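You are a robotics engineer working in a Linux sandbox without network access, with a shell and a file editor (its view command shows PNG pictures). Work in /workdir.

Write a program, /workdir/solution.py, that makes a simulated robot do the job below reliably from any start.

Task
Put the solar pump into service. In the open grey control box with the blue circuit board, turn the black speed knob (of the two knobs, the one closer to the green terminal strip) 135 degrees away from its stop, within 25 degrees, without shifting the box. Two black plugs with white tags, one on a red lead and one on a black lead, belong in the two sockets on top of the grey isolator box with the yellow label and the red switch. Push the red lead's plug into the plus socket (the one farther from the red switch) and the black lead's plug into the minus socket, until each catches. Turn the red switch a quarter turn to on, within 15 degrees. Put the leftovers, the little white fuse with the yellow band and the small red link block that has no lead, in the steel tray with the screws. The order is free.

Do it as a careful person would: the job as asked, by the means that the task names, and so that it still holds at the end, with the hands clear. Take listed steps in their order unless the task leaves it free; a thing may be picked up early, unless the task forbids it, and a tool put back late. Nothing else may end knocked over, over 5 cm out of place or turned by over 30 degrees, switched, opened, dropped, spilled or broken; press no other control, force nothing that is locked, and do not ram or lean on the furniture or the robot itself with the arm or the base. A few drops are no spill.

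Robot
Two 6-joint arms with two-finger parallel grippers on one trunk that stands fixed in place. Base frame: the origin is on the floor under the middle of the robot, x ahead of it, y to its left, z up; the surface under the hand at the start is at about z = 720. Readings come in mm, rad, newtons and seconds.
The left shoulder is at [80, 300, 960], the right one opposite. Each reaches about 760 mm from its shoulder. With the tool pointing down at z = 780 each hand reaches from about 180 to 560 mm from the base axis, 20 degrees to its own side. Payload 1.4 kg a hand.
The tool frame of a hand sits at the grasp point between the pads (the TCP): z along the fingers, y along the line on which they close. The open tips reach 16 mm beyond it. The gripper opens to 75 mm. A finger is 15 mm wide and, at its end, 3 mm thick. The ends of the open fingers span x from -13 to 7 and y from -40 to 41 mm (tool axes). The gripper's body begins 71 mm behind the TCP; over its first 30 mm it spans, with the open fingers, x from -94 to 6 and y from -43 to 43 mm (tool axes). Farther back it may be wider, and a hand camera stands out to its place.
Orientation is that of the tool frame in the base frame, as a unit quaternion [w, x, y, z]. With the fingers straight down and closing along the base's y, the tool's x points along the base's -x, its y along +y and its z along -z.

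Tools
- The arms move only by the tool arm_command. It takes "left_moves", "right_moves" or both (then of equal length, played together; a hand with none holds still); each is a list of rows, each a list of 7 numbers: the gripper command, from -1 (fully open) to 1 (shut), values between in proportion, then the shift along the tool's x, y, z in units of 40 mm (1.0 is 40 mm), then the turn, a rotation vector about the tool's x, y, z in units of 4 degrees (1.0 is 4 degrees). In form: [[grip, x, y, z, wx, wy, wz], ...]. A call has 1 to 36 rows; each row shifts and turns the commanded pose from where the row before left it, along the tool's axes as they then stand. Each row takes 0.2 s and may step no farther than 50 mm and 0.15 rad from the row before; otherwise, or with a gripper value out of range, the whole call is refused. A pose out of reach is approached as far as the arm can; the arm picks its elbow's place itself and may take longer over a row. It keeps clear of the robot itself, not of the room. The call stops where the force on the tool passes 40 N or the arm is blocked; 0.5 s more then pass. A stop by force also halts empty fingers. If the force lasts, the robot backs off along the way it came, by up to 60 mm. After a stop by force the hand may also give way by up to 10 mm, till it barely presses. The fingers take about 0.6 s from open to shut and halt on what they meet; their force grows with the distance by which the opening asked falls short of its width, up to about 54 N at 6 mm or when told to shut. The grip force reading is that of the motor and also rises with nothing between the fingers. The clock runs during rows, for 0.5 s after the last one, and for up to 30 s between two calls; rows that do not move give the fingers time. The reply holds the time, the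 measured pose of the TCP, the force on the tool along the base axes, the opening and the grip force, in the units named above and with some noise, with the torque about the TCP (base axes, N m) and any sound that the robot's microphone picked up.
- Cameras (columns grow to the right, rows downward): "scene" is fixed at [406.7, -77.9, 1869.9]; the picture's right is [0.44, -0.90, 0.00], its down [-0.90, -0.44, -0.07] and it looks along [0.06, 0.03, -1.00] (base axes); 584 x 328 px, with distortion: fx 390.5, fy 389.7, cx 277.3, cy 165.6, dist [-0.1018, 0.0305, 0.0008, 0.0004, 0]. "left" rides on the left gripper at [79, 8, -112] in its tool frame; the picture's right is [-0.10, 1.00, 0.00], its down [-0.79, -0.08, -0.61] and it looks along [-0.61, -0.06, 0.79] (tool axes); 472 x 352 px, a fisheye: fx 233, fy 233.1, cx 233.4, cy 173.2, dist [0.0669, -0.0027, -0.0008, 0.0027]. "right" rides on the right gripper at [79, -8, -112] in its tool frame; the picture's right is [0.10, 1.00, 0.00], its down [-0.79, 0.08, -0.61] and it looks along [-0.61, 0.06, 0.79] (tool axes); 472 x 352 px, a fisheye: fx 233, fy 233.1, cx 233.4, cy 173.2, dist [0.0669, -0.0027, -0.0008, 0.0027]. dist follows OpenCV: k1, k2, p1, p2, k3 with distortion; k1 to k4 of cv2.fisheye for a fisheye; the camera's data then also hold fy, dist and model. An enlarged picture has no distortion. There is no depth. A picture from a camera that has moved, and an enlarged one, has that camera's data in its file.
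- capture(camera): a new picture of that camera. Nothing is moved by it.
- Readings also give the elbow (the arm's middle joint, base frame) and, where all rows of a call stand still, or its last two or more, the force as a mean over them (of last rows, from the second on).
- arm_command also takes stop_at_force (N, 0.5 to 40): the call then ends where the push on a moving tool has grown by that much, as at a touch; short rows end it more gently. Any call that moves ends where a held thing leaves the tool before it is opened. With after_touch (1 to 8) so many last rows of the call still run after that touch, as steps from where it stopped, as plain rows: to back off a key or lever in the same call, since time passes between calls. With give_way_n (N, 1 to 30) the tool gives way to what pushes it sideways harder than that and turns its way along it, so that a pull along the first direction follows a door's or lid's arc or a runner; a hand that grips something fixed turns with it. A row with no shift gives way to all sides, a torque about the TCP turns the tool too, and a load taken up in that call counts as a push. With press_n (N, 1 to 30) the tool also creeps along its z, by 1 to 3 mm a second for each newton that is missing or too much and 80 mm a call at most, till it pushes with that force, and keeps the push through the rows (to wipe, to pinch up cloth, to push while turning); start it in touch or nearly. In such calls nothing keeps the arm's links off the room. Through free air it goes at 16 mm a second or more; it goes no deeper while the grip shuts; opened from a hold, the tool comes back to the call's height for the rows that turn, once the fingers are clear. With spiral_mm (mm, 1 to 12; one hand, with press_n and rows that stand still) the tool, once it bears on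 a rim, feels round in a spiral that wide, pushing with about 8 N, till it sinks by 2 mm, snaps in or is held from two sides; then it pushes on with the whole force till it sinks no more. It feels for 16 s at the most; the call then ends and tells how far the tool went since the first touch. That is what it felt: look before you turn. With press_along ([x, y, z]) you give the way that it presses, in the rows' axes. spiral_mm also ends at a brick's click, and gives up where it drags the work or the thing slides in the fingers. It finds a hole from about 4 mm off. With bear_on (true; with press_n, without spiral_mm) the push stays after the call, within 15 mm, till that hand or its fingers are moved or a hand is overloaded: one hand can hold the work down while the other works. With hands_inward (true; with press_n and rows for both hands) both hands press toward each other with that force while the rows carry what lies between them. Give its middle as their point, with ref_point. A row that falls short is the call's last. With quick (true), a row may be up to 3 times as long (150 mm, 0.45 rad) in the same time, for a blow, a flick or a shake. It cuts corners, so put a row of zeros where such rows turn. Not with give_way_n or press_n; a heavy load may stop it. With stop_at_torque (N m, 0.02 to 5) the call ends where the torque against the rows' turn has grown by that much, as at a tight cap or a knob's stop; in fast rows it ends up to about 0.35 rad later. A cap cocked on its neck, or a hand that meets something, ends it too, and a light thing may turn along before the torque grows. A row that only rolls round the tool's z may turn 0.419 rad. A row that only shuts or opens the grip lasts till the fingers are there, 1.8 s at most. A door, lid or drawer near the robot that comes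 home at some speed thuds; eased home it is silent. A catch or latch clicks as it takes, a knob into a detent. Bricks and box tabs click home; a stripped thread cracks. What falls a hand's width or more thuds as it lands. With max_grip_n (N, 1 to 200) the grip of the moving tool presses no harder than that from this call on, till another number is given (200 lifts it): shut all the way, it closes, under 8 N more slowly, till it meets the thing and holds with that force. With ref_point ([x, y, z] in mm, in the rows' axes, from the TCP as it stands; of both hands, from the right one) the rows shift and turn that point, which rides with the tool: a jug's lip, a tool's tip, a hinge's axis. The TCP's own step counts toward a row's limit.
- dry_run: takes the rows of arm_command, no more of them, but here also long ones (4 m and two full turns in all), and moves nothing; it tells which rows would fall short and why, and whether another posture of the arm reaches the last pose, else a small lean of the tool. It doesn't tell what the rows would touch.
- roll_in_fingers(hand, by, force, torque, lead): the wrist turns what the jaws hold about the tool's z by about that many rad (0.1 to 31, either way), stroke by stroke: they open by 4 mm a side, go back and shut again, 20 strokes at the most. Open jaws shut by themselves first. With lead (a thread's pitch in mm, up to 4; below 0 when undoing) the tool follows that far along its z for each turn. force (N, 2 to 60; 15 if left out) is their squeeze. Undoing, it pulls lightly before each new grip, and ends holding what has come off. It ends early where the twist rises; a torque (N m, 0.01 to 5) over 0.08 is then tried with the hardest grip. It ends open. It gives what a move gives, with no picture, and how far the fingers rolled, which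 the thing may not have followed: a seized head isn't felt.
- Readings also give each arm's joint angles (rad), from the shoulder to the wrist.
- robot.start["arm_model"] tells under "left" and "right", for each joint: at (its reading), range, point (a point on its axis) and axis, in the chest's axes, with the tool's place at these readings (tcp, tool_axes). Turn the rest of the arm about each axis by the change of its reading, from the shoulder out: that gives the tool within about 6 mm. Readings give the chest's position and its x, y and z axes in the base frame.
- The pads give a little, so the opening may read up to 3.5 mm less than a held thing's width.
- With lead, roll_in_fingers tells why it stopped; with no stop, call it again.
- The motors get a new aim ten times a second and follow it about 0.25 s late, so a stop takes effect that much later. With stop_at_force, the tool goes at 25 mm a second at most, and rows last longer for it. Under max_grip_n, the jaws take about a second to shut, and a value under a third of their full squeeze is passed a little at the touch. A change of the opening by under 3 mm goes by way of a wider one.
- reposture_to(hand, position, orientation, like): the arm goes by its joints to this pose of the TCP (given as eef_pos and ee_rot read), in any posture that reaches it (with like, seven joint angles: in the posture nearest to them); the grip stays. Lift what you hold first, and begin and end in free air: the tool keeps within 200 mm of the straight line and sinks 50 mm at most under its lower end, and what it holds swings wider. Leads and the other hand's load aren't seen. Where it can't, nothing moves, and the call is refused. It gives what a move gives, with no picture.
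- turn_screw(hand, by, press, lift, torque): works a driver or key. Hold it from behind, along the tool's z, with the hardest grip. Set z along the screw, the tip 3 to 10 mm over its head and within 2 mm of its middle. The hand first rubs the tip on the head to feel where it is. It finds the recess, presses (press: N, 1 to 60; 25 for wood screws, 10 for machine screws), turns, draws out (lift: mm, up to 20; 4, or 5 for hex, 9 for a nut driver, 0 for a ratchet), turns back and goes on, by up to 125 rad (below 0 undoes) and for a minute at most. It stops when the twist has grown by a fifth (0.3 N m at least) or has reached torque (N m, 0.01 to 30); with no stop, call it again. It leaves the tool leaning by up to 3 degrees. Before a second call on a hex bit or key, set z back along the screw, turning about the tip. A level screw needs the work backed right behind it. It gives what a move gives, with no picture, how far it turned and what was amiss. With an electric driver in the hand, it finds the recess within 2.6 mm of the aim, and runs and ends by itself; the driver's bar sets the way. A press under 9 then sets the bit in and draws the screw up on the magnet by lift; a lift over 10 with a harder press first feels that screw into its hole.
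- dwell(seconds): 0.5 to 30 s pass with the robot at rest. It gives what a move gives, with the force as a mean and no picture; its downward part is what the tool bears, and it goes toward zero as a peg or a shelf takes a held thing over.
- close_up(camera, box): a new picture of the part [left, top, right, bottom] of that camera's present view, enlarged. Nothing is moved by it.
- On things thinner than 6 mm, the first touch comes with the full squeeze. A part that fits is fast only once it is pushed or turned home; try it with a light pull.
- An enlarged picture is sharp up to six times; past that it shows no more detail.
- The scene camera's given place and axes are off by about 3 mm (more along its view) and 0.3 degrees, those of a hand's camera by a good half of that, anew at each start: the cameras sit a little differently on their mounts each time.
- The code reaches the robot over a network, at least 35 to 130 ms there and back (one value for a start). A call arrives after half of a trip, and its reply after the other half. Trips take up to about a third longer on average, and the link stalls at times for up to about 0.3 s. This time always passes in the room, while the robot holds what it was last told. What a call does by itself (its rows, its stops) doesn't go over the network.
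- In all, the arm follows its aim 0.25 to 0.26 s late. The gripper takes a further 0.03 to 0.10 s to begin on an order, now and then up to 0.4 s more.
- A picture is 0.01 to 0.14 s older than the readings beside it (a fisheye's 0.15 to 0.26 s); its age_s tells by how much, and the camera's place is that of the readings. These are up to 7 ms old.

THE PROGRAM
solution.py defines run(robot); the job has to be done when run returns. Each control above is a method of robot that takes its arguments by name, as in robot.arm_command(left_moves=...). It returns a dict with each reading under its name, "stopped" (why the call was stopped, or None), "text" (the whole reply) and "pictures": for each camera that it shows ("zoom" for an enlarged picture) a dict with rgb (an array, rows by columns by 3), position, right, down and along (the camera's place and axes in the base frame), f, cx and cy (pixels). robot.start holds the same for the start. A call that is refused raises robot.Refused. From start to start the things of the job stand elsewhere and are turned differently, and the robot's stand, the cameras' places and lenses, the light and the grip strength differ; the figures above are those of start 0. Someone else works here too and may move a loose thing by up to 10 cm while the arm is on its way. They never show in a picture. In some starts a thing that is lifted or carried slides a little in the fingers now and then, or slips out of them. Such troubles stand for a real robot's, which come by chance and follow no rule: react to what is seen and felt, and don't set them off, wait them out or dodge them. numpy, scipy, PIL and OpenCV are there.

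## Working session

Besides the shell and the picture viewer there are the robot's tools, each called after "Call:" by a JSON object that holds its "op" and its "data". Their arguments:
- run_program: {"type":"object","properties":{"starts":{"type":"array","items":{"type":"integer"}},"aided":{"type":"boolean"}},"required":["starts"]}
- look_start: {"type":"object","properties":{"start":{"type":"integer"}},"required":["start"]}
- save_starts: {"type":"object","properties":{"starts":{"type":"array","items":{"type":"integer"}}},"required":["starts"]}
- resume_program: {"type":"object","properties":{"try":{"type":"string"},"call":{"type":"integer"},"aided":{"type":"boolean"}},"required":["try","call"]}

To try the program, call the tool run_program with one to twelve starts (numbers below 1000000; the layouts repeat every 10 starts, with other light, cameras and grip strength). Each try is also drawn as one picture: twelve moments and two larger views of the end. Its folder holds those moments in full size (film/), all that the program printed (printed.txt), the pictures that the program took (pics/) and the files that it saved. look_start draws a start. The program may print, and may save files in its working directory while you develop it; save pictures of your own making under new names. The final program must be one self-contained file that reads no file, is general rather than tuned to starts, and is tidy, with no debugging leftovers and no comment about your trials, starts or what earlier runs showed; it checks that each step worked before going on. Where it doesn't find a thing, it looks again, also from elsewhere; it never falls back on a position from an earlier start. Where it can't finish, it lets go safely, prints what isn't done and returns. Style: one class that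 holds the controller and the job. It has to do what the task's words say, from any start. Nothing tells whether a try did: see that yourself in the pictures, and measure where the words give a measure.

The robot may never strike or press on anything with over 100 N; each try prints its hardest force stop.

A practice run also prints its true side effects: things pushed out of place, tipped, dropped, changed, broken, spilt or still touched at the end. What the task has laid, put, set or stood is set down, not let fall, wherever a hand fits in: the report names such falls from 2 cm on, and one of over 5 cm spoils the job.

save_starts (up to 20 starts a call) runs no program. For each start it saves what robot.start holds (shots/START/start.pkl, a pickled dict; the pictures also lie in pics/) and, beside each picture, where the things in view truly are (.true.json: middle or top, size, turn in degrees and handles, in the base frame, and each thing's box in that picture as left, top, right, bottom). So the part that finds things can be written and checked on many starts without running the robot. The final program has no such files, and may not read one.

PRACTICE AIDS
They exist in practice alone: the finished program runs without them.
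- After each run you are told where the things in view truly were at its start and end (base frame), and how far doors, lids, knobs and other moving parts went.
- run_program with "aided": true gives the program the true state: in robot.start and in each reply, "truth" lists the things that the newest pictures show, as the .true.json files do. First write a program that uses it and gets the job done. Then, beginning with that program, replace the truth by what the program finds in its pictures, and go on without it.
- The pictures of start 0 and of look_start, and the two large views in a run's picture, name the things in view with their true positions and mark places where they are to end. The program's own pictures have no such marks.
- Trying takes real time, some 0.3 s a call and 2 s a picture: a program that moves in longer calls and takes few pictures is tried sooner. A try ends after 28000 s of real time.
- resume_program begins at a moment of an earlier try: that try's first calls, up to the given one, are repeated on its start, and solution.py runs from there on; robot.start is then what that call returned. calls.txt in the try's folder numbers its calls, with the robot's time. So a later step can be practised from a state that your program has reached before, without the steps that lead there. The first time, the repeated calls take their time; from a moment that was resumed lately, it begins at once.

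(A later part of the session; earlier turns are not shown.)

Call:
{"op": "run_program", "data": {"starts": [0], "aided": true}}

```text
start 0: the program ran to its end; ended at 4 s after 13 calls; force stops 0; side effects: none; picture: runs/002_start0/film.png
truly, at the start (base frame, mm): speed knob middle [592.0, 239.0, 773.0], turned to 0.0 degrees (shut 0.0, open 270.0); plus array plug middle [419.0, -21.0, 729.0], turned 0.0 degrees; array isolator box middle [680.0, -230.0, 780.0], turned -90.0 degrees; minus array plug middle [451.0, 220.0, 729.0], turned 171.0 degrees; isolator switch middle [665.0, -278.0, 794.0], turned to 0.0 degrees (shut 0.0, open 90.0); yellow-banded suspect fuse middle [216.0, 2.0, 725.0], turned -177.0 degrees; screw tray middle [274.0, -308.0, 728.0], turned 163.0 degrees; tank sensor link middle [214.0, -30.0, 727.0], turned -90.0 degrees; sensor gland nut middle [489.0, 276.0, 767.0], turned to 0.0 degrees (shut 0.0, open 180.0); pump gland nut middle [492.0, 308.0, 767.0], turned to 0.0 degrees (shut 0.0, open 180.0); solar gland nut middle [502.0, 342.0, 767.0], turned to 0.0 degrees (shut 0.0, open 180.0); battery gland nut middle [509.0, 366.0, 767.0], turned to 0.0 degrees (shut 0.0, open 180.0); knurled cover screw middle [281.0, -273.0, 728.0], turned -148.0 degrees; knurled cover screw middle [274.0, -295.0, 728.0], turned -148.0 degrees; knurled cover screw middle [268.0, -317.0, 728.0], turned -148.0 degrees; knurled cover screw middle [261.0, -339.0, 728.0], turned -148.0 degrees
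truly, at the end (base frame, mm): speed knob middle [592.0, 239.0, 773.0], turned to 0.0 degrees (shut 0.0, open 270.0); plus array plug middle [419.0, -21.0, 729.0], turned 0.0 degrees; array isolator box middle [680.0, -230.0, 780.0], turned -90.0 degrees; minus array plug middle [451.0, 220.0, 729.0], turned 171.0 degrees; isolator switch middle [665.0, -278.0, 794.0], turned to 0.0 degrees (shut 0.0, open 90.0); yellow-banded suspect fuse middle [216.0, 2.0, 725.0], turned -177.0 degrees; screw tray middle [274.0, -308.0, 728.0], turned 163.0 degrees; tank sensor link middle [214.0, -30.0, 727.0], turned -90.0 degrees; sensor gland nut middle [489.0, 276.0, 767.0], turned to 0.0 degrees (shut 0.0, open 180.0); pump gland nut middle [492.0, 308.0, 767.0], turned to 0.0 degrees (shut 0.0, open 180.0); solar gland nut middle [502.0, 342.0, 767.0], turned to 0.0 degrees (shut 0.0, open 180.0); battery gland nut middle [509.0, 366.0, 767.0], turned to 0.0 degrees (shut 0.0, open 180.0); knurled cover screw middle [281.0, -273.0, 728.0], turned -148.0 degrees; knurled cover screw middle [274.0, -295.0, 728.0], turned -148.0 degrees; knurled cover screw middle [268.0, -317.0, 728.0], turned -148.0 degrees; knurled cover screw middle [261.0, -339.0, 728.0], turned -148.0 degrees
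truly, parts that move: speed knob turns from 0 (shut) to 270 (open) degrees: 0 at the start, 0 to 0 on the way, 0 at the end; isolator switch turns from 0 (shut) to 90 (open) degrees: 0 at the start, 0 to 0 on the way, 0 at the end; sensor gland nut turns from 0 (shut) to 180 (open) degrees: 0 at the start, 0 to 0 on the way, 0 at the end; pump gland nut turns from 0 (shut) to 180 (open) degrees: 0 at the start, 0 to 0 on the way, 0 at the end; solar gland nut turns from 0 (shut) to 180 (open) degrees: 0 at the start, 0 to 0 on the way, 0 at the end; battery gland nut turns from 0 (shut) to 180 (open) degrees: 0 at the start, 0 to 0 on the way, 0 at the end; mode switch turns from -25 (shut) to 25 (open) degrees: 0 at the start, 0 to 0 on the way, 0 at the end; TANK terminal screw turns from 0 (shut) to 360 (open) degrees: 0 at the start, 0 to 0 on the way, 0 at the end
]
6.69 times; it has an f, cx and cy of its own
dict_keys(['stopped', 'text', '6.69 times; it has an f, cx and cy of its own', 'truth', 'pictures'])
0.9966225624084473 t: 1.9
left_eef_pos: [308.2, 301.1, 990.3]
left_ee_rot: [-0.002, 0.002, 1.0, 0.003]
left_force: [4.4, -0.5, 2.2]
left_wrist_torque: [-0.04, 0.07, 0.01]
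left_grip_width: 75.0
left_finger_force: 0.1
left_joint angles: [0.0, 0.079, 0.0, 1.703, 1.361, 1.578, -0.003]
left_elbow: [101.0, 300.0, 1223.0]
right_eef_pos: [241.2, -124.1, 1031.6]
right_ee_rot: [-0.006, -0.002, 1.0, -0.002]
right_force: [1.2, -0.4, 0.4]
right_wrist_torque: [-0.03, 0.0, 0.0]
right_grip_width: 75.0
right_finger_force: 0.0
right_joint angles: [0.661, 0.08, 0.0, 1.538, 1.536, 1.566, 0.656]
right_elbow: [93.2, -274.9, 1223.0]
left joints allow a turn about the tool's z of: [2.094, -2.094]
chest position: [-0.1, -0.1, 959.9]
chest axes: [[1.0, 0.0, 0.0], [0.0, 1.0, 0.0], [0.0, 0.0, 1.0]] []
left hand would fall short: row 1 (row 1: joint 4 at its end (1 is at the shoulder); short by 264.0 mm and 0.0 rad; no clear posture reaches the last pose from here) dict_keys(['stopped', 'text', 'left hand would fall short', 'truth', 'pictures'])
t: 3.1
left_eef_pos: [308.1, 301.0, 990.3]
left_ee_rot: [-0.002, 0.003, 1.0, 0.003]
left_force: [2.8, -0.1, 1.2]
left_mean force: [3.69, 0.27, 1.47]
left_wrist_torque: [-0.01, 0.01, 0.01]
left_grip_width: 75.0
left_finger_force: 0.0
left_joint angles: [0.0, 0.079, 0.0, 1.703, 1.363, 1.578, -0.003]
left_elbow: [101.0, 300.0, 1223.0]
right_eef_pos: [241.2, -124.0, 1031.6]
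right_ee_rot: [-0.006, -0.002, 1.0, -0.002]
right_force: [-0.3, -1.1, 0.4]
right_mean force: [0.03, -0.24, -0.01]
right_wrist_torque: [0.03, 0.0, -0.04]
right_grip_width: 75.0
right_finger_force: 0.1
right_joint angles: [0.661, 0.08, 0.0, 1.538, 1.536, 1.566, 0.656]
right_elbow: [93.2, -274.9, 1223.0]
chest position: [-0.1, -0.1, 959.9]
chest axes: [[1.0, 0.0, 0.0], [0.0, 1.0, 0.0], [0.0, 0.0, 1.0]] []
taken ['left']
{'position': array([ 229.6,  306.7, 1103.2]), 'right': array([0.1012, 0.9949, 0.0066]), 'down': array([ 0.7881, -0.0842,  0.6097]), 'along': array([ 0.6071, -0.0566, -0.7925]), 'f': 1044.2, 'cx': 252.3, 'cy': 60.7, 'age_s': 0.211, 'rgb': (472, 472, 3)} ['zoom']
{'position': array([ 229.6,  306.7, 1103.2]), 'right': array([0.1012, 0.9949, 0.0066]), 'down': array([ 0.7881, -0.0842,  0.6097]), 'along': array([ 0.6071, -0.0566, -0.7925]), 'f': 110.1, 'cx': 235.8, 'cy': 235.8, 'age_s': 0.217, 'rgb': (472, 472, 3)} ['zoom']
```

```bash
cd /workdir; ls runs/002_start0 runs/002_start0/*/; head -20 runs/002_start0/printed.txt | cut -c1-400; cat runs/002_start0/calls.txt | cut -c1-150
cat > mont.py <<'EOF'
import sys, cv2, numpy as np
def mont(ims, cols, out, h=None):
    ims=[cv2.imread(i) if isinstance(i,str) else i for i in ims]
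    ims=[cv2.cvtColor(i,cv2.COLOR_GRAY2BGR) if i.ndim==2 else i for i in ims]
    if h: ims=[cv2.resize(i,(int(i.shape[1]*h/i.shape[0]),h),interpolation=cv2.INTER_AREA if h<i.shape[0] else cv2.INTER_CUBIC) for i in ims]
    H=max(i.shape[0] for i in ims); W=max(i.shape[1] for i in ims)
    rows=(len(ims)+cols-1)//cols
    o=np.zeros((rows*H,cols*W,3),np.uint8)
    for k,i in enumerate(ims):
        o[k//cols*H:k//cols*H+i.shape[0],k%cols*W:k%cols*W+i.shape[1]]=i
    cv2.imwrite(out,o)
if __name__=='__main__':
    mont(sys.argv[4:],int(sys.argv[2]),sys.argv[1],int(sys.argv[3]) or None)
EOF
python3 mont.py v/a.png 3 0 $(ls runs/002_start0/pics/*zoom*.png | head -6)
```

```text
runs/002_start0:
calls.txt
film
film.png
pics
printed.txt
solution.py

runs/002_start0/film/:
00_0s.png
01_0s.png
02_0s.png
03_0s.png
04_0s.png
05_0s.png
06_4s.png
07_4s.png
08_4s.png
09_4s.png
10_4s.png
11_4s.png

runs/002_start0/pics/:
000_left.json
000_left.png
000_right.json
000_right.png
000_scene.json
000_scene.png
001_zoom.json
001_zoom.png
002_zoom.json
002_zoom.png
003_zoom.json
003_zoom.png
004_zoom.json
004_zoom.png
005_zoom.json
005_zoom.png
006_zoom.json
006_zoom.png
007_zoom.json
007_zoom.png
011_left.json
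011_left.png
012_zoom.json
012_zoom.png
013_zoom.json
013_zoom.png
/workdir/runs/002_start0 ['.link', 'solution.py', 'printed.txt', 'pics'] 3.13.15 (main, Aug  5 2026, 12:25:43) [GCC 15.3.0] 2 True
['Refused', 'start']
iso 1.3614320755004883 {'position': array([ 406.7,  -77.9, 1869.9]), 'right': array([ 0.4369, -0.8995,  0.    ]), 'down': array([-0.8976, -0.436 , -0.0655]), 'along': array([ 0.0589,  0.0286, -0.9979]), 'f': 1253.8, 'cx': -3.4, 'cy': 290.3, 'age_s': 0.026, 'rgb': (327, 584, 3)} ['zoom']
box 1.1489441394805908 {'position': array([ 406.7,  -77.9, 1869.9]), 'right': array([ 0.4369, -0.8995,  0.    ]), 'down': array([-0.8976, -0.436 , -0.0655]), 'along': array([ 0.0589,  0.0286, -0.9979]), 'f': 1228.6, 'cx': 569.5, 'cy': 465.1, 'age_s': 0.023, 'rgb': (327, 584, 3)} ['zoom']
knob 0.8503570556640625 {'position': array([ 406.7,  -77.9, 1869.9]), 'right': array([ 0.4369, -0.8995,  0.    ]), 'down': array([-0.8976, -0.436 , -0.0655]), 'along': array([ 0.0589,  0.0286, -0.9979]), 'f': 2585.6, 'cx': 769.4, 'cy': 710.8, 'age_s': 0.019, 'rgb': (327, 584, 3)} ['zoom']
plus 0.6749598979949951 {'position': array([ 406.7,  -77.9, 1869.9]), 'right': array([ 0.4369, -0.8995,  0.    ]), 'down': array([-0.8976, -0.436 , -0.0655]), 'along': array([ 0.0589,  0.0286, -0.9979]), 'f': 2648.6, 'cx': 402.8, 'cy': 79.1, 'age_s': 0.039, 'rgb': (327, 584, 3)} ['zoom']
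minus 0.8649821281433105 {'position': array([ 406.7,  -77.9, 1869.9]), 'right': array([ 0.4369, -0.8995,  0.    ]), 'down': array([-0.8976, -0.436 , -0.0655]), 'along': array([ 0.0589,  0.0286, -0.9979]), 'f': 2628.9, 'cx': 863.9, 'cy': 385.7, 'age_s': 0.045, 'rgb': (327, 584, 3)} ['zoom']
tray 0.5501847267150879 {'position': array([ 406.7,  -77.9, 1869.9]), 'right': array([ 0.4369, -0.8995,  0.    ]), 'down': array([-0.8976, -0.436 , -0.0655]), 'along': array([ 0.0589,  0.0286, -0.9979]), 'f': 2069.9, 'cx': 20.0, 'cy': -375.4, 'age_s': 0.021, 'rgb': (327, 584, 3)} ['zoom']
fuse 0.5581622123718262 {'position': array([ 406.7,  -77.9, 1869.9]), 'right': array([ 0.4369, -0.8995,  0.    ]), 'down': array([-0.8976, -0.436 , -0.0655]), 'along': array([ 0.0589,  0.0286, -0.9979]), 'f': 2614.3, 'cx': 617.7, 'cy': -338.9, 'age_s': 0.018, 'rgb': (327, 584, 3)} ['zoom']
6.69 times; it has an f, cx and cy of its own
dict_keys(['stopped', 'text', '6.69 times; it has an f, cx and cy of its own', 'truth', 'pictures'])
0.9966225624084473 t: 1.9
left_eef_pos: [308.2, 301.1, 990.3]
left_ee_rot: [-0.002, 0.002, 1.0, 0.003]
left_force: [4.4, -0.5, 2.2]
left_wrist_torque: [-0.04, 0.07, 0.01]
left_grip_width: 75.0
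left_finger_force: 0.1
left_joint angles: [0.0, 0.079, 0.0, 1.703, 1.361, 1.578, -0.003]
left_elbow: [101.0, 300.0, 1223.0]
1 0.1 s close_up
2 0.2 s close_up
3 0.3 s close_up
4 0.5 s close_up
5 0.6 s close_up
6 0.7 s close_up
7 0.8 s close_up
8 1.9 s arm_command
9 2.0 s dry_run
10 3.1 s dwell
11 3.2 s capture
12 3.4 s close_up
13 3.5 s close_up
```

View /workdir/v/a.png

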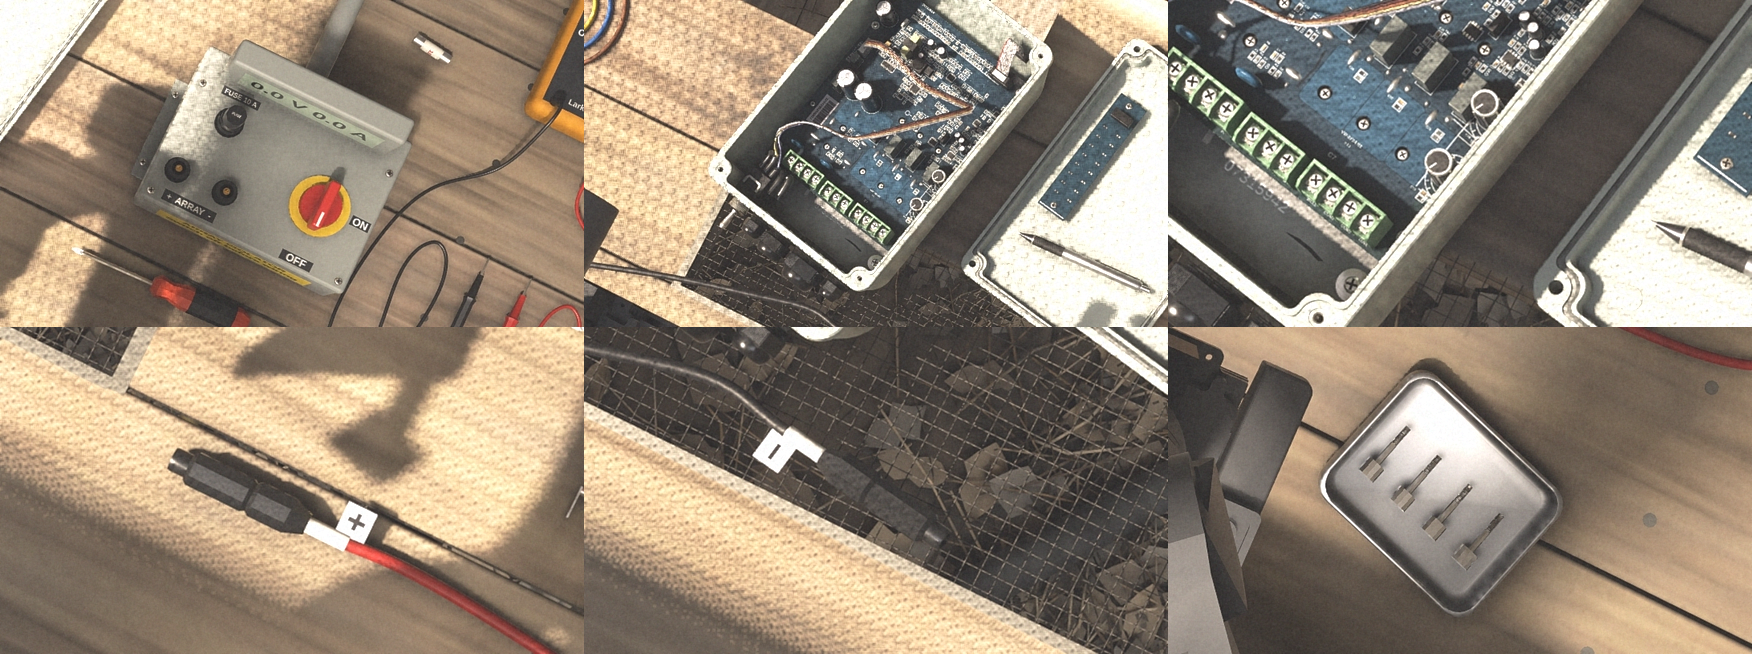

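```bash
cd /workdir; cat > kin.py <<'EOF'
import numpy as np, pickle
from scipy.spatial.transform import Rotation as Rot
np.set_printoptions(precision=2,suppress=True,linewidth=160)
class Arm:
    def __init__(s,start,hand):
        m=start['arm_model'][hand]; k=[0,1,3,4,5,6]
        C=np.array(start['chest axes']).T; c=np.array(start['chest position'])
        s.q0=np.array(m['at'])[k]; s.rng=np.array(m['range'])[k]
        s.pt=np.array(m['point'])[k]@C.T+c; s.ax=np.array(m['axis'])[k]@C.T
        s.ax/=np.linalg.norm(s.ax,axis=1)[:,None]
        s.p0=C@m['tcp']+c; s.R0=Rot.from_matrix(C@np.array(m['tool_axes']).T).as_matrix()
    def fk(s,q,full=False):
        R=np.eye(3); t=np.zeros(3); P=[];A=[]
        for i in range(6):
            P.append(R@s.pt[i]+t); A.append(R@s.ax[i])
            r=Rot.from_rotvec(s.ax[i]*(q[i]-s.q0[i])).as_matrix()
            t=R@(s.pt[i]-r@s.pt[i])+t; R=R@r
        p=R@s.p0+t
        if full: return p,R@s.R0,np.array(P),np.array(A)
        return p,R@s.R0
    def ik(s,p,R,q=None,margin=0.0):
        q=np.array([0,0.6,1.5,0.8,1.57,0.]) if q is None else q.copy()
        for it in range(80):
            pp,RR,P,A=s.fk(q,True)
            e=np.r_[p-pp,200*Rot.from_matrix(R@RR.T).as_rotvec()]
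            if np.linalg.norm(e)<0.05: break
            J=np.vstack([np.cross(A,pp-P).T,200*A.T])
            d=np.linalg.solve(J.T@J+100*np.eye(6),J.T@e)
            d*=min(1,0.4/np.abs(d).max())
            q=np.clip(q+d,s.rng[:,0]+margin,s.rng[:,1]-margin)
        return q,np.linalg.norm(e)
def Rz(a): return Rot.from_euler('z',a,degrees=True).as_matrix()
def Ry(a): return Rot.from_euler('y',a,degrees=True).as_matrix()
DOWN=np.diag([-1.,1,-1])
def ori(az,tilt,roll=0): return Rz(az)@Ry(-tilt)@DOWN@Rz(roll)
st=pickle.load(open('/workdir/shots/0/start.pkl','rb'))
L=Arm(st,'left'); Rr=Arm(st,'right')
EOF
python3 -c "
from kin import *
print(L.fk(np.array([0,0.079,1.703,1.361,1.578,-0.003])))
for z in (735,775,800,850):
  for tilt in (0,10,20,30,40,50,60,70,80,90):
    ok=[r for r in range(100,860,5) if L.ik(np.array([60+r,300,z]),ori(0,tilt))[1]<1]
    print(z,tilt,ok[0] if ok else None,ok[-1] if ok else None, end=' | ')
  print()
"
python3 - <<'EOF'
import cv2
from mont import mont
a=[cv2.imread(f'/workdir/runs/002_start0/pics/00{i}_zoom.png') for i in (1,3,4,7)]
mont([a[0][20:320,110:440],a[1][50:320,200:400],a[2][90:270,140:420],a[3][60:260,150:400]],2,'/workdir/v/a.png',600)
EOF
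```

```text
(array([308.49, 301.2 , 990.1 ]), array([[-1.  ,  0.  , -0.  ],
       [ 0.  ,  1.  ,  0.01],
       [ 0.  ,  0.01, -1.  ]]))
735 0 100 490 | 735 10 105 535 | 735 20 145 575 | 735 30 190 615 | 735 40 225 655 | 735 50 255 690 | 735 60 340 715 | 735 70 430 735 | 735 80 515 745 | 735 90 585 740 | 
775 0 100 490 | 775 10 100 530 | 775 20 125 575 | 775 30 175 615 | 775 40 225 655 | 775 50 265 690 | 775 60 295 720 | 775 70 395 740 | 775 80 490 755 | 775 90 575 755 | 
800 0 100 485 | 800 10 100 525 | 800 20 100 570 | 800 30 150 610 | 800 40 210 655 | 800 50 260 690 | 800 60 295 720 | 800 70 365 745 | 800 80 470 760 | 800 90 560 760 | 
850 0 100 470 | 850 10 100 515 | 850 20 100 560 | 850 30 100 605 | 850 40 115 645 | 850 50 210 685 | 850 60 280 720 | 850 70 315 745 | 850 80 410 765 | 850 90 525 770 | 
```

View /workdir/v/a.png

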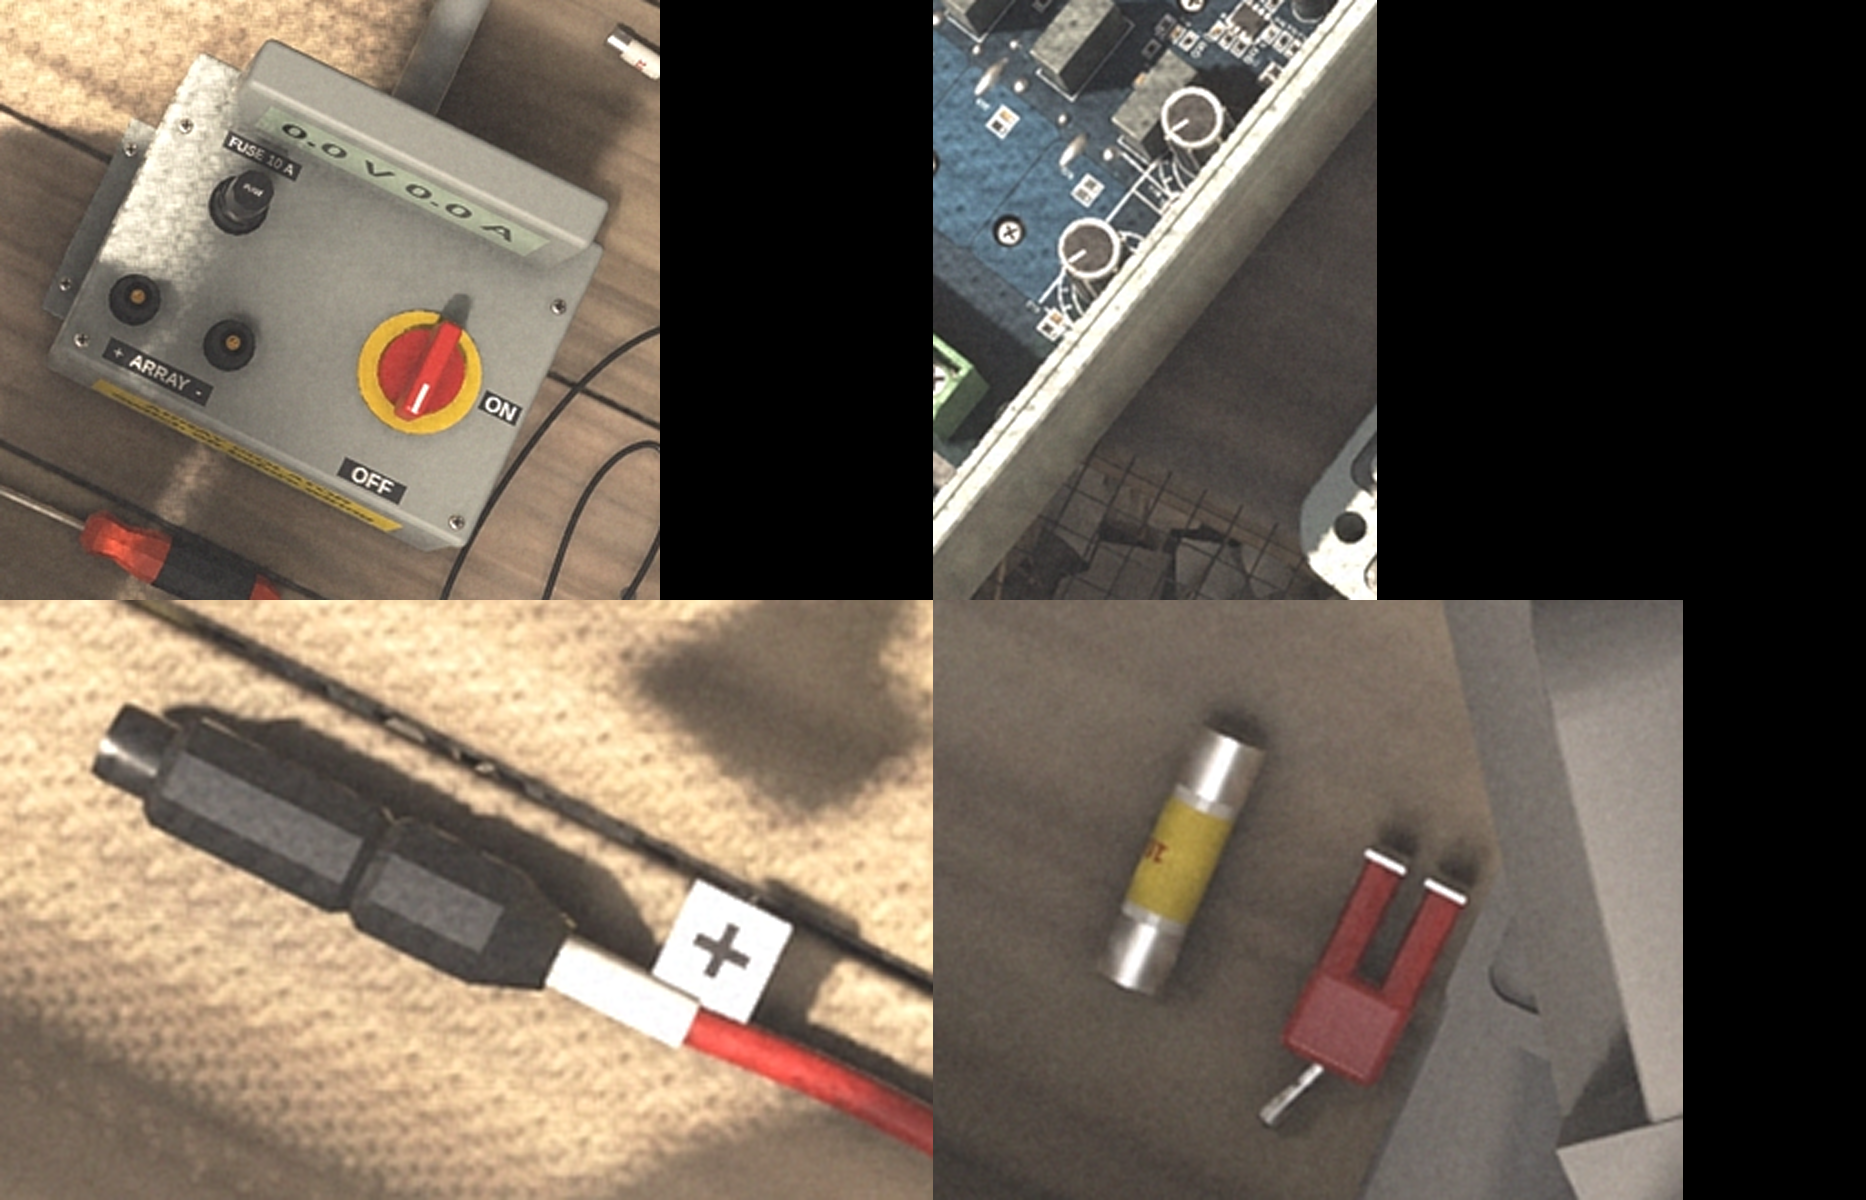

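```bash
cd /workdir; cat > dev.py <<'EOF'
import numpy as np, cv2, pickle, os, time, sys, json
from scipy.spatial.transform import Rotation as Rot
np.set_printoptions(precision=1,suppress=True,linewidth=160)
def Rz(a): return Rot.from_euler('z',a,degrees=True).as_matrix()
def Ry(a): return Rot.from_euler('y',a,degrees=True).as_matrix()
def Rx(a): return Rot.from_euler('x',a,degrees=True).as_matrix()
DOWN=np.diag([-1.,1,-1])
def ori(az,tilt,roll=0): return Rz(az)@Ry(-tilt)@DOWN@Rz(roll)
def camR(p): return np.array([p['right'],p['down'],p['along']],float)
def camK(p): return np.array([[p['f'],0,p['cx']],[0,p.get('fy',p['f']),p['cy']],[0,0,1]],float)
def proj(p,X):
    X=np.asarray(X,float); c=(X.reshape(-1,3)-p['position'])@camR(p).T
    if p.get('model')=='fisheye':
        r=np.hypot(c[:,0],c[:,1]); th=np.arctan2(r,c[:,2]); k=p['dist']
        td=th*(1+k[0]*th**2+k[1]*th**4+k[2]*th**6+k[3]*th**8)
        uv=np.c_[p['f']*td*c[:,0]/r+p['cx'],p['fy']*td*c[:,1]/r+p['cy']]
    else:
        uv=cv2.projectPoints(c,np.zeros(3),np.zeros(3),camK(p),np.array(p.get('dist',[0,0,0,0.]),float))[0].reshape(-1,2)
    return uv.reshape(X.shape[:-1]+(2,))
def ray(p,uv):
    uv=np.array(uv,float).reshape(1,1,2)
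    if p.get('model')=='fisheye': n=cv2.fisheye.undistortPoints(uv,camK(p),np.array(p['dist'],float)).ravel()
    else: n=cv2.undistortPoints(uv,camK(p),np.array(p.get('dist',[0,0,0,0.]),float)).ravel()
    d=camR(p).T@np.r_[n,1]; return d/np.linalg.norm(d)
def onz(p,uv,z):
    d=ray(p,uv); o=np.array(p['position'],float); return o+d*(z-o[2])/d[2]
def tri(obs):
    A=np.zeros((3,3));b=np.zeros(3)
    for p,uv in obs:
        d=ray(p,uv);M=np.eye(3)-np.outer(d,d);A+=M;b+=M@np.array(p['position'])
    return np.linalg.solve(A,b)
def load(path):
    p=json.load(open(path.replace('.png','.json'))); p['rgb']=cv2.imread(path)[...,::-1].copy()
    for k in ('position','right','down','along'): p[k]=np.array(p[k])
    return p
def qR(q): return Rot.from_quat([q[1],q[2],q[3],q[0]]).as_matrix()
class D:
    def __init__(s,robot):
        s.r=robot; s.last=robot.start; s.grip={'left':-1,'right':-1}; s.truth={}
        s.note(robot.start)
    def note(s,r):
        if 'left_eef_pos' in r: s.last=r
        tr=r.get('truth') or []
        s.raw=tr
        if isinstance(tr,dict): tr=tr.get('things',[])
        for t in tr: s.truth[t['name']]=t
        return r
    def pose(s,h): return np.array(s.last[h+'_eef_pos']),qR(s.last[h+'_ee_rot'])
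    def q(s,h): return np.array(s.last[h+'_joint angles'])[[0,1,3,4,5,6]]
    def rows(s,h,way,step=30,rot=0.12):
        p0,R0=s.pose(h); rows=[]
        for p,R in way:
            p=np.array(p,float); w=Rot.from_matrix(R0.T@R).as_rotvec()
            n=max(1,int(np.ceil(max(np.linalg.norm(p-p0)/step,np.linalg.norm(w)/rot))))
            for i in range(n):
                Ri=R0@Rot.from_rotvec(w*i/n).as_matrix()
                rows.append([float(s.grip[h])]+(Ri.T@(p-p0)/n/40).tolist()+(np.degrees(w)/n/4).tolist())
            p0,R0=p,R
        return rows
    def cmd(s,h,rows,**kw):
        for i in range(0,len(rows),36):
            r=s.note(s.r.arm_command(**{h+'_moves':rows[i:i+36]},**kw))
            if r['stopped']: print('  stopped',r['stopped']); break
        return r
    def go(s,h,p,R=None,step=30,fix=1,**kw):
        if R is None: R=s.pose(h)[1]
        r=s.cmd(h,s.rows(h,[(p,R)],step),**kw)
        for i in range(fix):
            if r['stopped']: break
            r=s.cmd(h,s.rows(h,[(p,R)],step),**kw)
        pp,RR=s.pose(h)
        print(h,'go',np.array(p,float),'err',pp-p,np.degrees(Rot.from_matrix(RR@R.T).as_rotvec()),'F',r[h+'_force'],'q',np.degrees(s.q(h)).round())
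        return r
    def setgrip(s,h,g,**kw):
        s.grip[h]=g; r=s.cmd(h,[[float(g),0,0,0,0,0,0]],**kw)
        print(h,'grip',g,r[h+'_grip_width'],r[h+'_finger_force']); return r
    def cap(s,c):
        return s.note(s.r.capture(camera=c))['pictures'][c]
    def cam(s,h):
        p,R=s.pose(h); c=dict(s.r.start['pictures'][h]); p0=np.array(s.r.start[h+'_eef_pos']);R0=qR(s.r.start[h+'_ee_rot'])
        M=R@R0.T; c['position']=p+M@(c['position']-p0)
        for k in ('right','down','along'): c[k]=M@c[k]
        return c
    def zoom(s,c,X,rad):
        p=s.r.start['pictures']['scene'] if c=='scene' else s.cam(c)
        u,v=proj(p,X); w=rad*p['f']/np.linalg.norm(np.array(X)-p['position'])
        H,W=p['rgb'].shape[:2]
        box=[int(max(0,u-w)),int(max(0,v-w)),int(min(W,u+w)),int(min(H,v+w))]
        try: return s.note(s.r.close_up(camera=c,box=box))['pictures']['zoom']
        except s.r.Refused as e: print('refused',e,box)
    def T(s,n): return np.array(s.truth[n]['centre'],float)
EOF
cat > solution.py <<'EOF'
import sys; sys.path.insert(0,'/workdir')
from dev import *
def run(robot):
    d=D(robot)
    print(type(d.raw), str(d.raw)[:300])
    iso=d.T('array isolator box'); off=iso-[680,-230,780]
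    d.go('right',[250,-420,950],ori(0,0))
    d.zoom('scene',iso,110)
    d.zoom('scene',iso+[-35,50,5],50)
    d.zoom('scene',d.T('isolator switch'),50)
    d.zoom('scene',off+[610,300,770],130)
    d.zoom('scene',off+[600,239,773],50)
    d.go('right',off+[560,-230,960],ori(5,25))
    d.cap('right'); d.zoom('right',iso,130)
    d.go('right',off+[560,-180,880],ori(10,70))
    d.cap('right'); d.zoom('right',iso+[-35,50,5],60);d.zoom('right',iso+[-15,-48,15],60)
    d.go('right',[300,-300,950],ori(0,0))
    d.go('left',off+[520,245,900],ori(-8,15))
    d.cap('left'); d.zoom('left',off+[592,239,773],60)
    d.setgrip('left',1)
    d.cap('left')
    print(d.truth.keys())
EOF
```

```text
(no output)
```

Call:
{"op": "run_program", "data": {"starts": [2,3], "aided": true}}

```text
start 2: the program ran to its end; ended at 20 s after 24 calls; force stops 0; side effects: none; picture: runs/003_start2/film.png
truly, at the start (base frame, mm): plus array plug middle [419.0, 29.0, 729.0], turned 0.0 degrees; array isolator box middle [680.0, -180.0, 780.0], turned -90.0 degrees; minus array plug middle [451.0, 270.0, 729.0], turned 171.0 degrees; isolator switch middle [665.0, -228.0, 794.0], turned to 0.0 degrees (shut 0.0, open 90.0); yellow-banded suspect fuse middle [259.0, 70.0, 725.0], turned -1.0 degrees; screw tray middle [287.0, -137.0, 728.0], turned 147.0 degrees; tank sensor link middle [214.0, 20.0, 727.0], turned -90.0 degrees; red array lead middle [440.0, -243.0, 723.0]; terminal screwdriver middle [547.0, -137.0, 732.0], turned 2.0 degrees; knurled cover screw middle [266.0, -163.0, 728.0], turned -165.0 degrees; knurled cover screw middle [278.0, -144.0, 728.0], turned -165.0 degrees; knurled cover screw middle [291.0, -124.0, 728.0], turned -165.0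 degrees; P+ fork lug middle [475.0, -105.0, 724.0], turned 114.0 degrees; knurled cover screw middle [304.0, -105.0, 728.0], turned -165.0 degrees; black test probe middle [642.0, -399.0, 726.0], turned -90.0 degrees; black test lead middle [655.0, -346.0, 727.0]
truly, at the end (base frame, mm): speed knob middle [592.0, 289.0, 773.0], turned to 0.0 degrees (shut 0.0, open 270.0); plus array plug middle [419.0, 29.0, 729.0], turned 0.0 degrees; array isolator box middle [680.0, -180.0, 780.0], turned -90.0 degrees; minus array plug middle [451.0, 270.0, 729.0], turned 171.0 degrees; isolator switch middle [665.0, -228.0, 794.0], turned to 0.0 degrees (shut 0.0, open 90.0); yellow-banded suspect fuse middle [259.0, 70.0, 725.0], turned -1.0 degrees; screw tray middle [287.0, -137.0, 728.0], turned 147.0 degrees; tank sensor link middle [214.0, 20.0, 727.0], turned -90.0 degrees; sensor gland nut middle [489.0, 326.0, 767.0], turned to 0.0 degrees (shut 0.0, open 180.0); TANK terminal screw middle [558.0, 309.0, 766.0], turned to 0.0 degrees (shut 0.0, open 360.0); COM2 terminal screw middle [560.0, 318.0, 766.0], turned to 0.0 degrees (shut 0.0, open 360.0); COM1 terminal screw middle [562.0, 327.0, 766.0], turned to 0.0 degrees (shut 0.0, open 360.0); WELL terminal screw middle [564.0, 337.0, 766.0], turned to 0.0 degrees (shut 0.0, open 360.0); pump gland nut middle [492.0, 358.0, 767.0], turned to 0.0 degrees (shut 0.0, open 180.0); W terminal screw middle [566.0, 352.0, 766.0], turned to 0.0 degrees (shut 0.0, open 360.0); solar gland nut middle [502.0, 392.0, 767.0], turned to 0.0 degrees (shut 0.0, open 180.0)
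truly, parts that move: isolator switch turns from 0 (shut) to 90 (open) degrees: 0 at the start, 0 to 0 on the way, 0 at the end; solar gland nut turns from 0 (shut) to 180 (open) degrees: 0 at the start, 0 to 0 on the way, 0 at the end; battery gland nut turns from 0 (shut) to 180 (open) degrees: 0 at the start, 0 to 0 on the way, 0 at the end; pump gland nut turns from 0 (shut) to 180 (open) degrees: 0 at the start, 0 to 0 on the way, 0 at the end; sensor gland nut turns from 0 (shut) to 180 (open) degrees: 0 at the start, 0 to 0 on the way, 0 at the end; speed knob turns from 0 (shut) to 270 (open) degrees: 0 at the start, 0 to 0 on the way, 0 at the end; mode switch turns from -25 (shut) to 25 (open) degrees: 0 at the start, 0 to 0 on the way, 0 at the end; timer knob turns from 0 (shut) to 270 (open) degrees: 0 at the start, 0 to 0 on the way, 0 at the end
<class 'list'> [{'name': 'plus array plug', 'centre': [419.0, 29.0, 729.0], 'size': [26.0, 17.0, 90.0], 'yaw': 0.0, 'tilt': 90, 'foot_top_z': [719.0, 738.0]}, {'name': 'array isolator box', 'centre': [680.0, -180.0, 780.0], 'size': [224.0, 150.0, 120.0], 'yaw': -90.0, 'tilt': 0, 'foot_top_z': [720.0, 840.0]}, {'na
right go [ 250. -420.  950.] err [ 0.2 -0.4  0.6] [-0.1 -0.1  0.2] F [1.5, 0.2, 0.1] q [-27.  -2. 113.  69.  90. -27.]
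right go [ 560. -180.  960.] err [ 0.1 -0.3  0.1] [0.2 0.2 0.1] F [-7.9, -2.0, -1.9] q [14. 45. 48. 63. 94.  8.]
right go [ 560. -130.  880.] err [-0.6  0.1 -1.3] [-0.1  0.3 -0.1] F [0.5, -1.1, 2.6] q [ 22.  30. 122. -41. 101.   4.]
right go [ 300. -300.  950.] err [ 1.1 -1.1  0.8] [-0.2 -0.3  0. ] F [-4.2, 0.8, -1.8] q [ -0.   3. 108.  69.  90.  -0.]
left go [520. 295. 900.] err [-0.7 -0.6 -0.3] [0.1 0.1 0.1] F [-5.9, 0.9, -0.7] q [ 1. 40. 69. 57. 88. -7.]
left grip 1 0.0 38.9
dict_keys(['plus array plug', 'array isolator box', 'minus array plug', 'isolator switch', 'yellow-banded suspect fuse', 'screw tray', 'tank sensor link', 'red array lead', 'terminal screwdriver', 'knurled cover screw', 'P+ fork lug', 'black test probe', 'black test lead', 'solar gland nut', 'battery gland nut', 'pump gland nut', 'sealed battery No. 1', 'sensor gland nut', 'speed knob', 'mode switch', 'fuse carrier', 'red test probe', 'ballpoint pen', 'pump control box', 'timer knob', 'TANK terminal screw', 'COM2 terminal screw', 'COM1 terminal screw', 'WELL terminal screw', 'W terminal screw'])

start 3: the program ran to its end; ended at 20 s after 24 calls; force stops 0; side effects: none; picture: runs/003_start3/film.png
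truly, at the start (base frame, mm): plus array plug middle [419.0, 29.0, 729.0], turned 0.0 degrees; array isolator box middle [680.0, -180.0, 780.0], turned -90.0 degrees; minus array plug middle [451.0, 270.0, 729.0], turned 171.0 degrees; isolator switch middle [665.0, -228.0, 794.0], turned to 0.0 degrees (shut 0.0, open 90.0); yellow-banded suspect fuse middle [270.0, 142.0, 725.0], turned -86.0 degrees; screw tray middle [306.0, -44.0, 728.0], turned -173.0 degrees; tank sensor link middle [214.0, 20.0, 727.0], turned -90.0 degrees; knurled cover screw middle [307.0, -78.0, 728.0], turned -124.0 degrees; knurled cover screw middle [304.0, -55.0, 728.0], turned -124.0 degrees; knurled cover screw middle [301.0, -32.0, 728.0], turned -124.0 degrees; knurled cover screw middle [298.0, -9.0, 728.0], turned -124.0 degrees; solar gland nut middle [502.0, 392.0, 767.0], turned to 0.0 degrees (shut 0.0, open 180.0); battery gland nut middle [509.0, 416.0, 767.0], turned to 0.0 degrees (shut 0.0, open 180.0); pump gland nut middle [492.0, 357.0, 767.0], turned to 0.0 degrees (shut 0.0, open 180.0); sensor gland nut middle [489.0, 326.0, 767.0], turned to 0.0 degrees (shut 0.0, open 180.0); black array lead middle [417.0, 632.0, 723.0]
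truly, at the end (base frame, mm): speed knob middle [592.0, 289.0, 773.0], turned to 0.0 degrees (shut 0.0, open 270.0); plus array plug middle [419.0, 29.0, 729.0], turned 0.0 degrees; array isolator box middle [680.0, -180.0, 780.0], turned -90.0 degrees; minus array plug middle [451.0, 270.0, 729.0], turned 171.0 degrees; isolator switch middle [665.0, -228.0, 794.0], turned to 0.0 degrees (shut 0.0, open 90.0); yellow-banded suspect fuse middle [270.0, 142.0, 725.0], turned -86.0 degrees; screw tray middle [306.0, -44.0, 728.0], turned -173.0 degrees; tank sensor link middle [214.0, 20.0, 727.0], turned -90.0 degrees; sensor gland nut middle [489.0, 326.0, 767.0], turned to 0.0 degrees (shut 0.0, open 180.0); TANK terminal screw middle [558.0, 309.0, 766.0], turned to 0.0 degrees (shut 0.0, open 360.0); COM2 terminal screw middle [560.0, 318.0, 766.0], turned to 0.0 degrees (shut 0.0, open 360.0); COM1 terminal screw middle [562.0, 327.0, 766.0], turned to 0.0 degrees (shut 0.0, open 360.0); WELL terminal screw middle [564.0, 337.0, 766.0], turned to 0.0 degrees (shut 0.0, open 360.0); pump gland nut middle [492.0, 357.0, 767.0], turned to 0.0 degrees (shut 0.0, open 180.0); solar gland nut middle [502.0, 392.0, 767.0], turned to 0.0 degrees (shut 0.0, open 180.0); timer knob middle [624.0, 282.0, 773.0], turned to 0.0 degrees (shut 0.0, open 270.0)
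truly, parts that move: isolator switch turns from 0 (shut) to 90 (open) degrees: 0 at the start, 0 to 0 on the way, 0 at the end; solar gland nut turns from 0 (shut) to 180 (open) degrees: 0 at the start, 0 to 0 on the way, 0 at the end; battery gland nut turns from 0 (shut) to 180 (open) degrees: 0 at the start, 0 to 0 on the way, 0 at the end; pump gland nut turns from 0 (shut) to 180 (open) degrees: 0 at the start, 0 to 0 on the way, 0 at the end; sensor gland nut turns from 0 (shut) to 180 (open) degrees: 0 at the start, 0 to 0 on the way, 0 at the end; speed knob turns from 0 (shut) to 270 (open) degrees: 0 at the start, 0 to 0 on the way, 0 at the end; mode switch turns from -25 (shut) to 25 (open) degrees: 0 at the start, 0 to 0 on the way, 0 at the end; timer knob turns from 0 (shut) to 270 (open) degrees: 0 at the start, 0 to 0 on the way, 0 at the end
<class 'list'> [{'name': 'plus array plug', 'centre': [419.0, 29.0, 729.0], 'size': [26.0, 17.0, 90.0], 'yaw': 0.0, 'tilt': 90, 'foot_top_z': [719.0, 738.0]}, {'name': 'array isolator box', 'centre': [680.0, -180.0, 780.0], 'size': [224.0, 150.0, 120.0], 'yaw': -90.0, 'tilt': 0, 'foot_top_z': [720.0, 840.0]}, {'na
right go [ 250. -420.  950.] err [0.5 0.4 0.6] [0.1 0.  0.1] F [-5.2, 2.4, -1.4] q [-27.  -1. 113.  69.  90. -27.]
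right go [ 560. -180.  960.] err [ 0.3 -0.3 -4.4] [0.  0.3 0.2] F [4.5, 0.6, 1.5] q [14. 45. 49. 62. 94.  8.]
right go [ 560. -130.  880.] err [-0.5 -0.7 -1.6] [ 0.2  0.  -0.2] F [4.7, 0.8, 0.2] q [ 22.  30. 122. -41. 101.   4.]
right go [ 300. -300.  950.] err [ 0.9 -0.7  1.9] [ 0.  -0.3  0.1] F [1.3, 1.7, 0.3] q [ -0.   3. 108.  69.  90.  -0.]
left go [520. 295. 900.] err [-0.7  0.  -0.2] [-0.2  0.  -0.1] F [-11.5, 0.9, -2.7] q [ 1. 40. 69. 57. 88. -7.]
left grip 1 0.0 46.0
dict_keys(['plus array plug', 'array isolator box', 'minus array plug', 'isolator switch', 'yellow-banded suspect fuse', 'screw tray', 'tank sensor link', 'knurled cover screw', 'solar gland nut', 'battery gland nut', 'pump gland nut', 'sensor gland nut', 'black array lead', 'red array lead', 'sealed battery No. 1', 'W fork lug', 'speed knob', 'mode switch', 'fuse carrier', 'terminal screwdriver', 'P+ fork lug', 'black test lead', 'black test probe', 'red test probe', 'ballpoint pen', 'pump control box', 'control box cover', 'timer knob', 'TANK terminal screw', 'COM2 terminal screw', 'COM1 terminal screw', 'WELL terminal screw'])
```

```bash
cd /workdir; ls runs/003_start2/pics | grep png | tr '\n' ' '; python3 mont.py v/a.png 4 0 $(ls runs/003_start2/pics/*.png | tail -n +4); python3 mont.py v/b.png 4 0 $(ls runs/003_start3/pics/*.png | tail -n +4)
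```

```text
000_left.png 000_right.png 000_scene.png 003_zoom.png 004_zoom.png 005_zoom.png 006_zoom.png 007_zoom.png 011_right.png 012_zoom.png 015_right.png 016_zoom.png 017_zoom.png 023_left.png 024_zoom.png 027_left.png 
```

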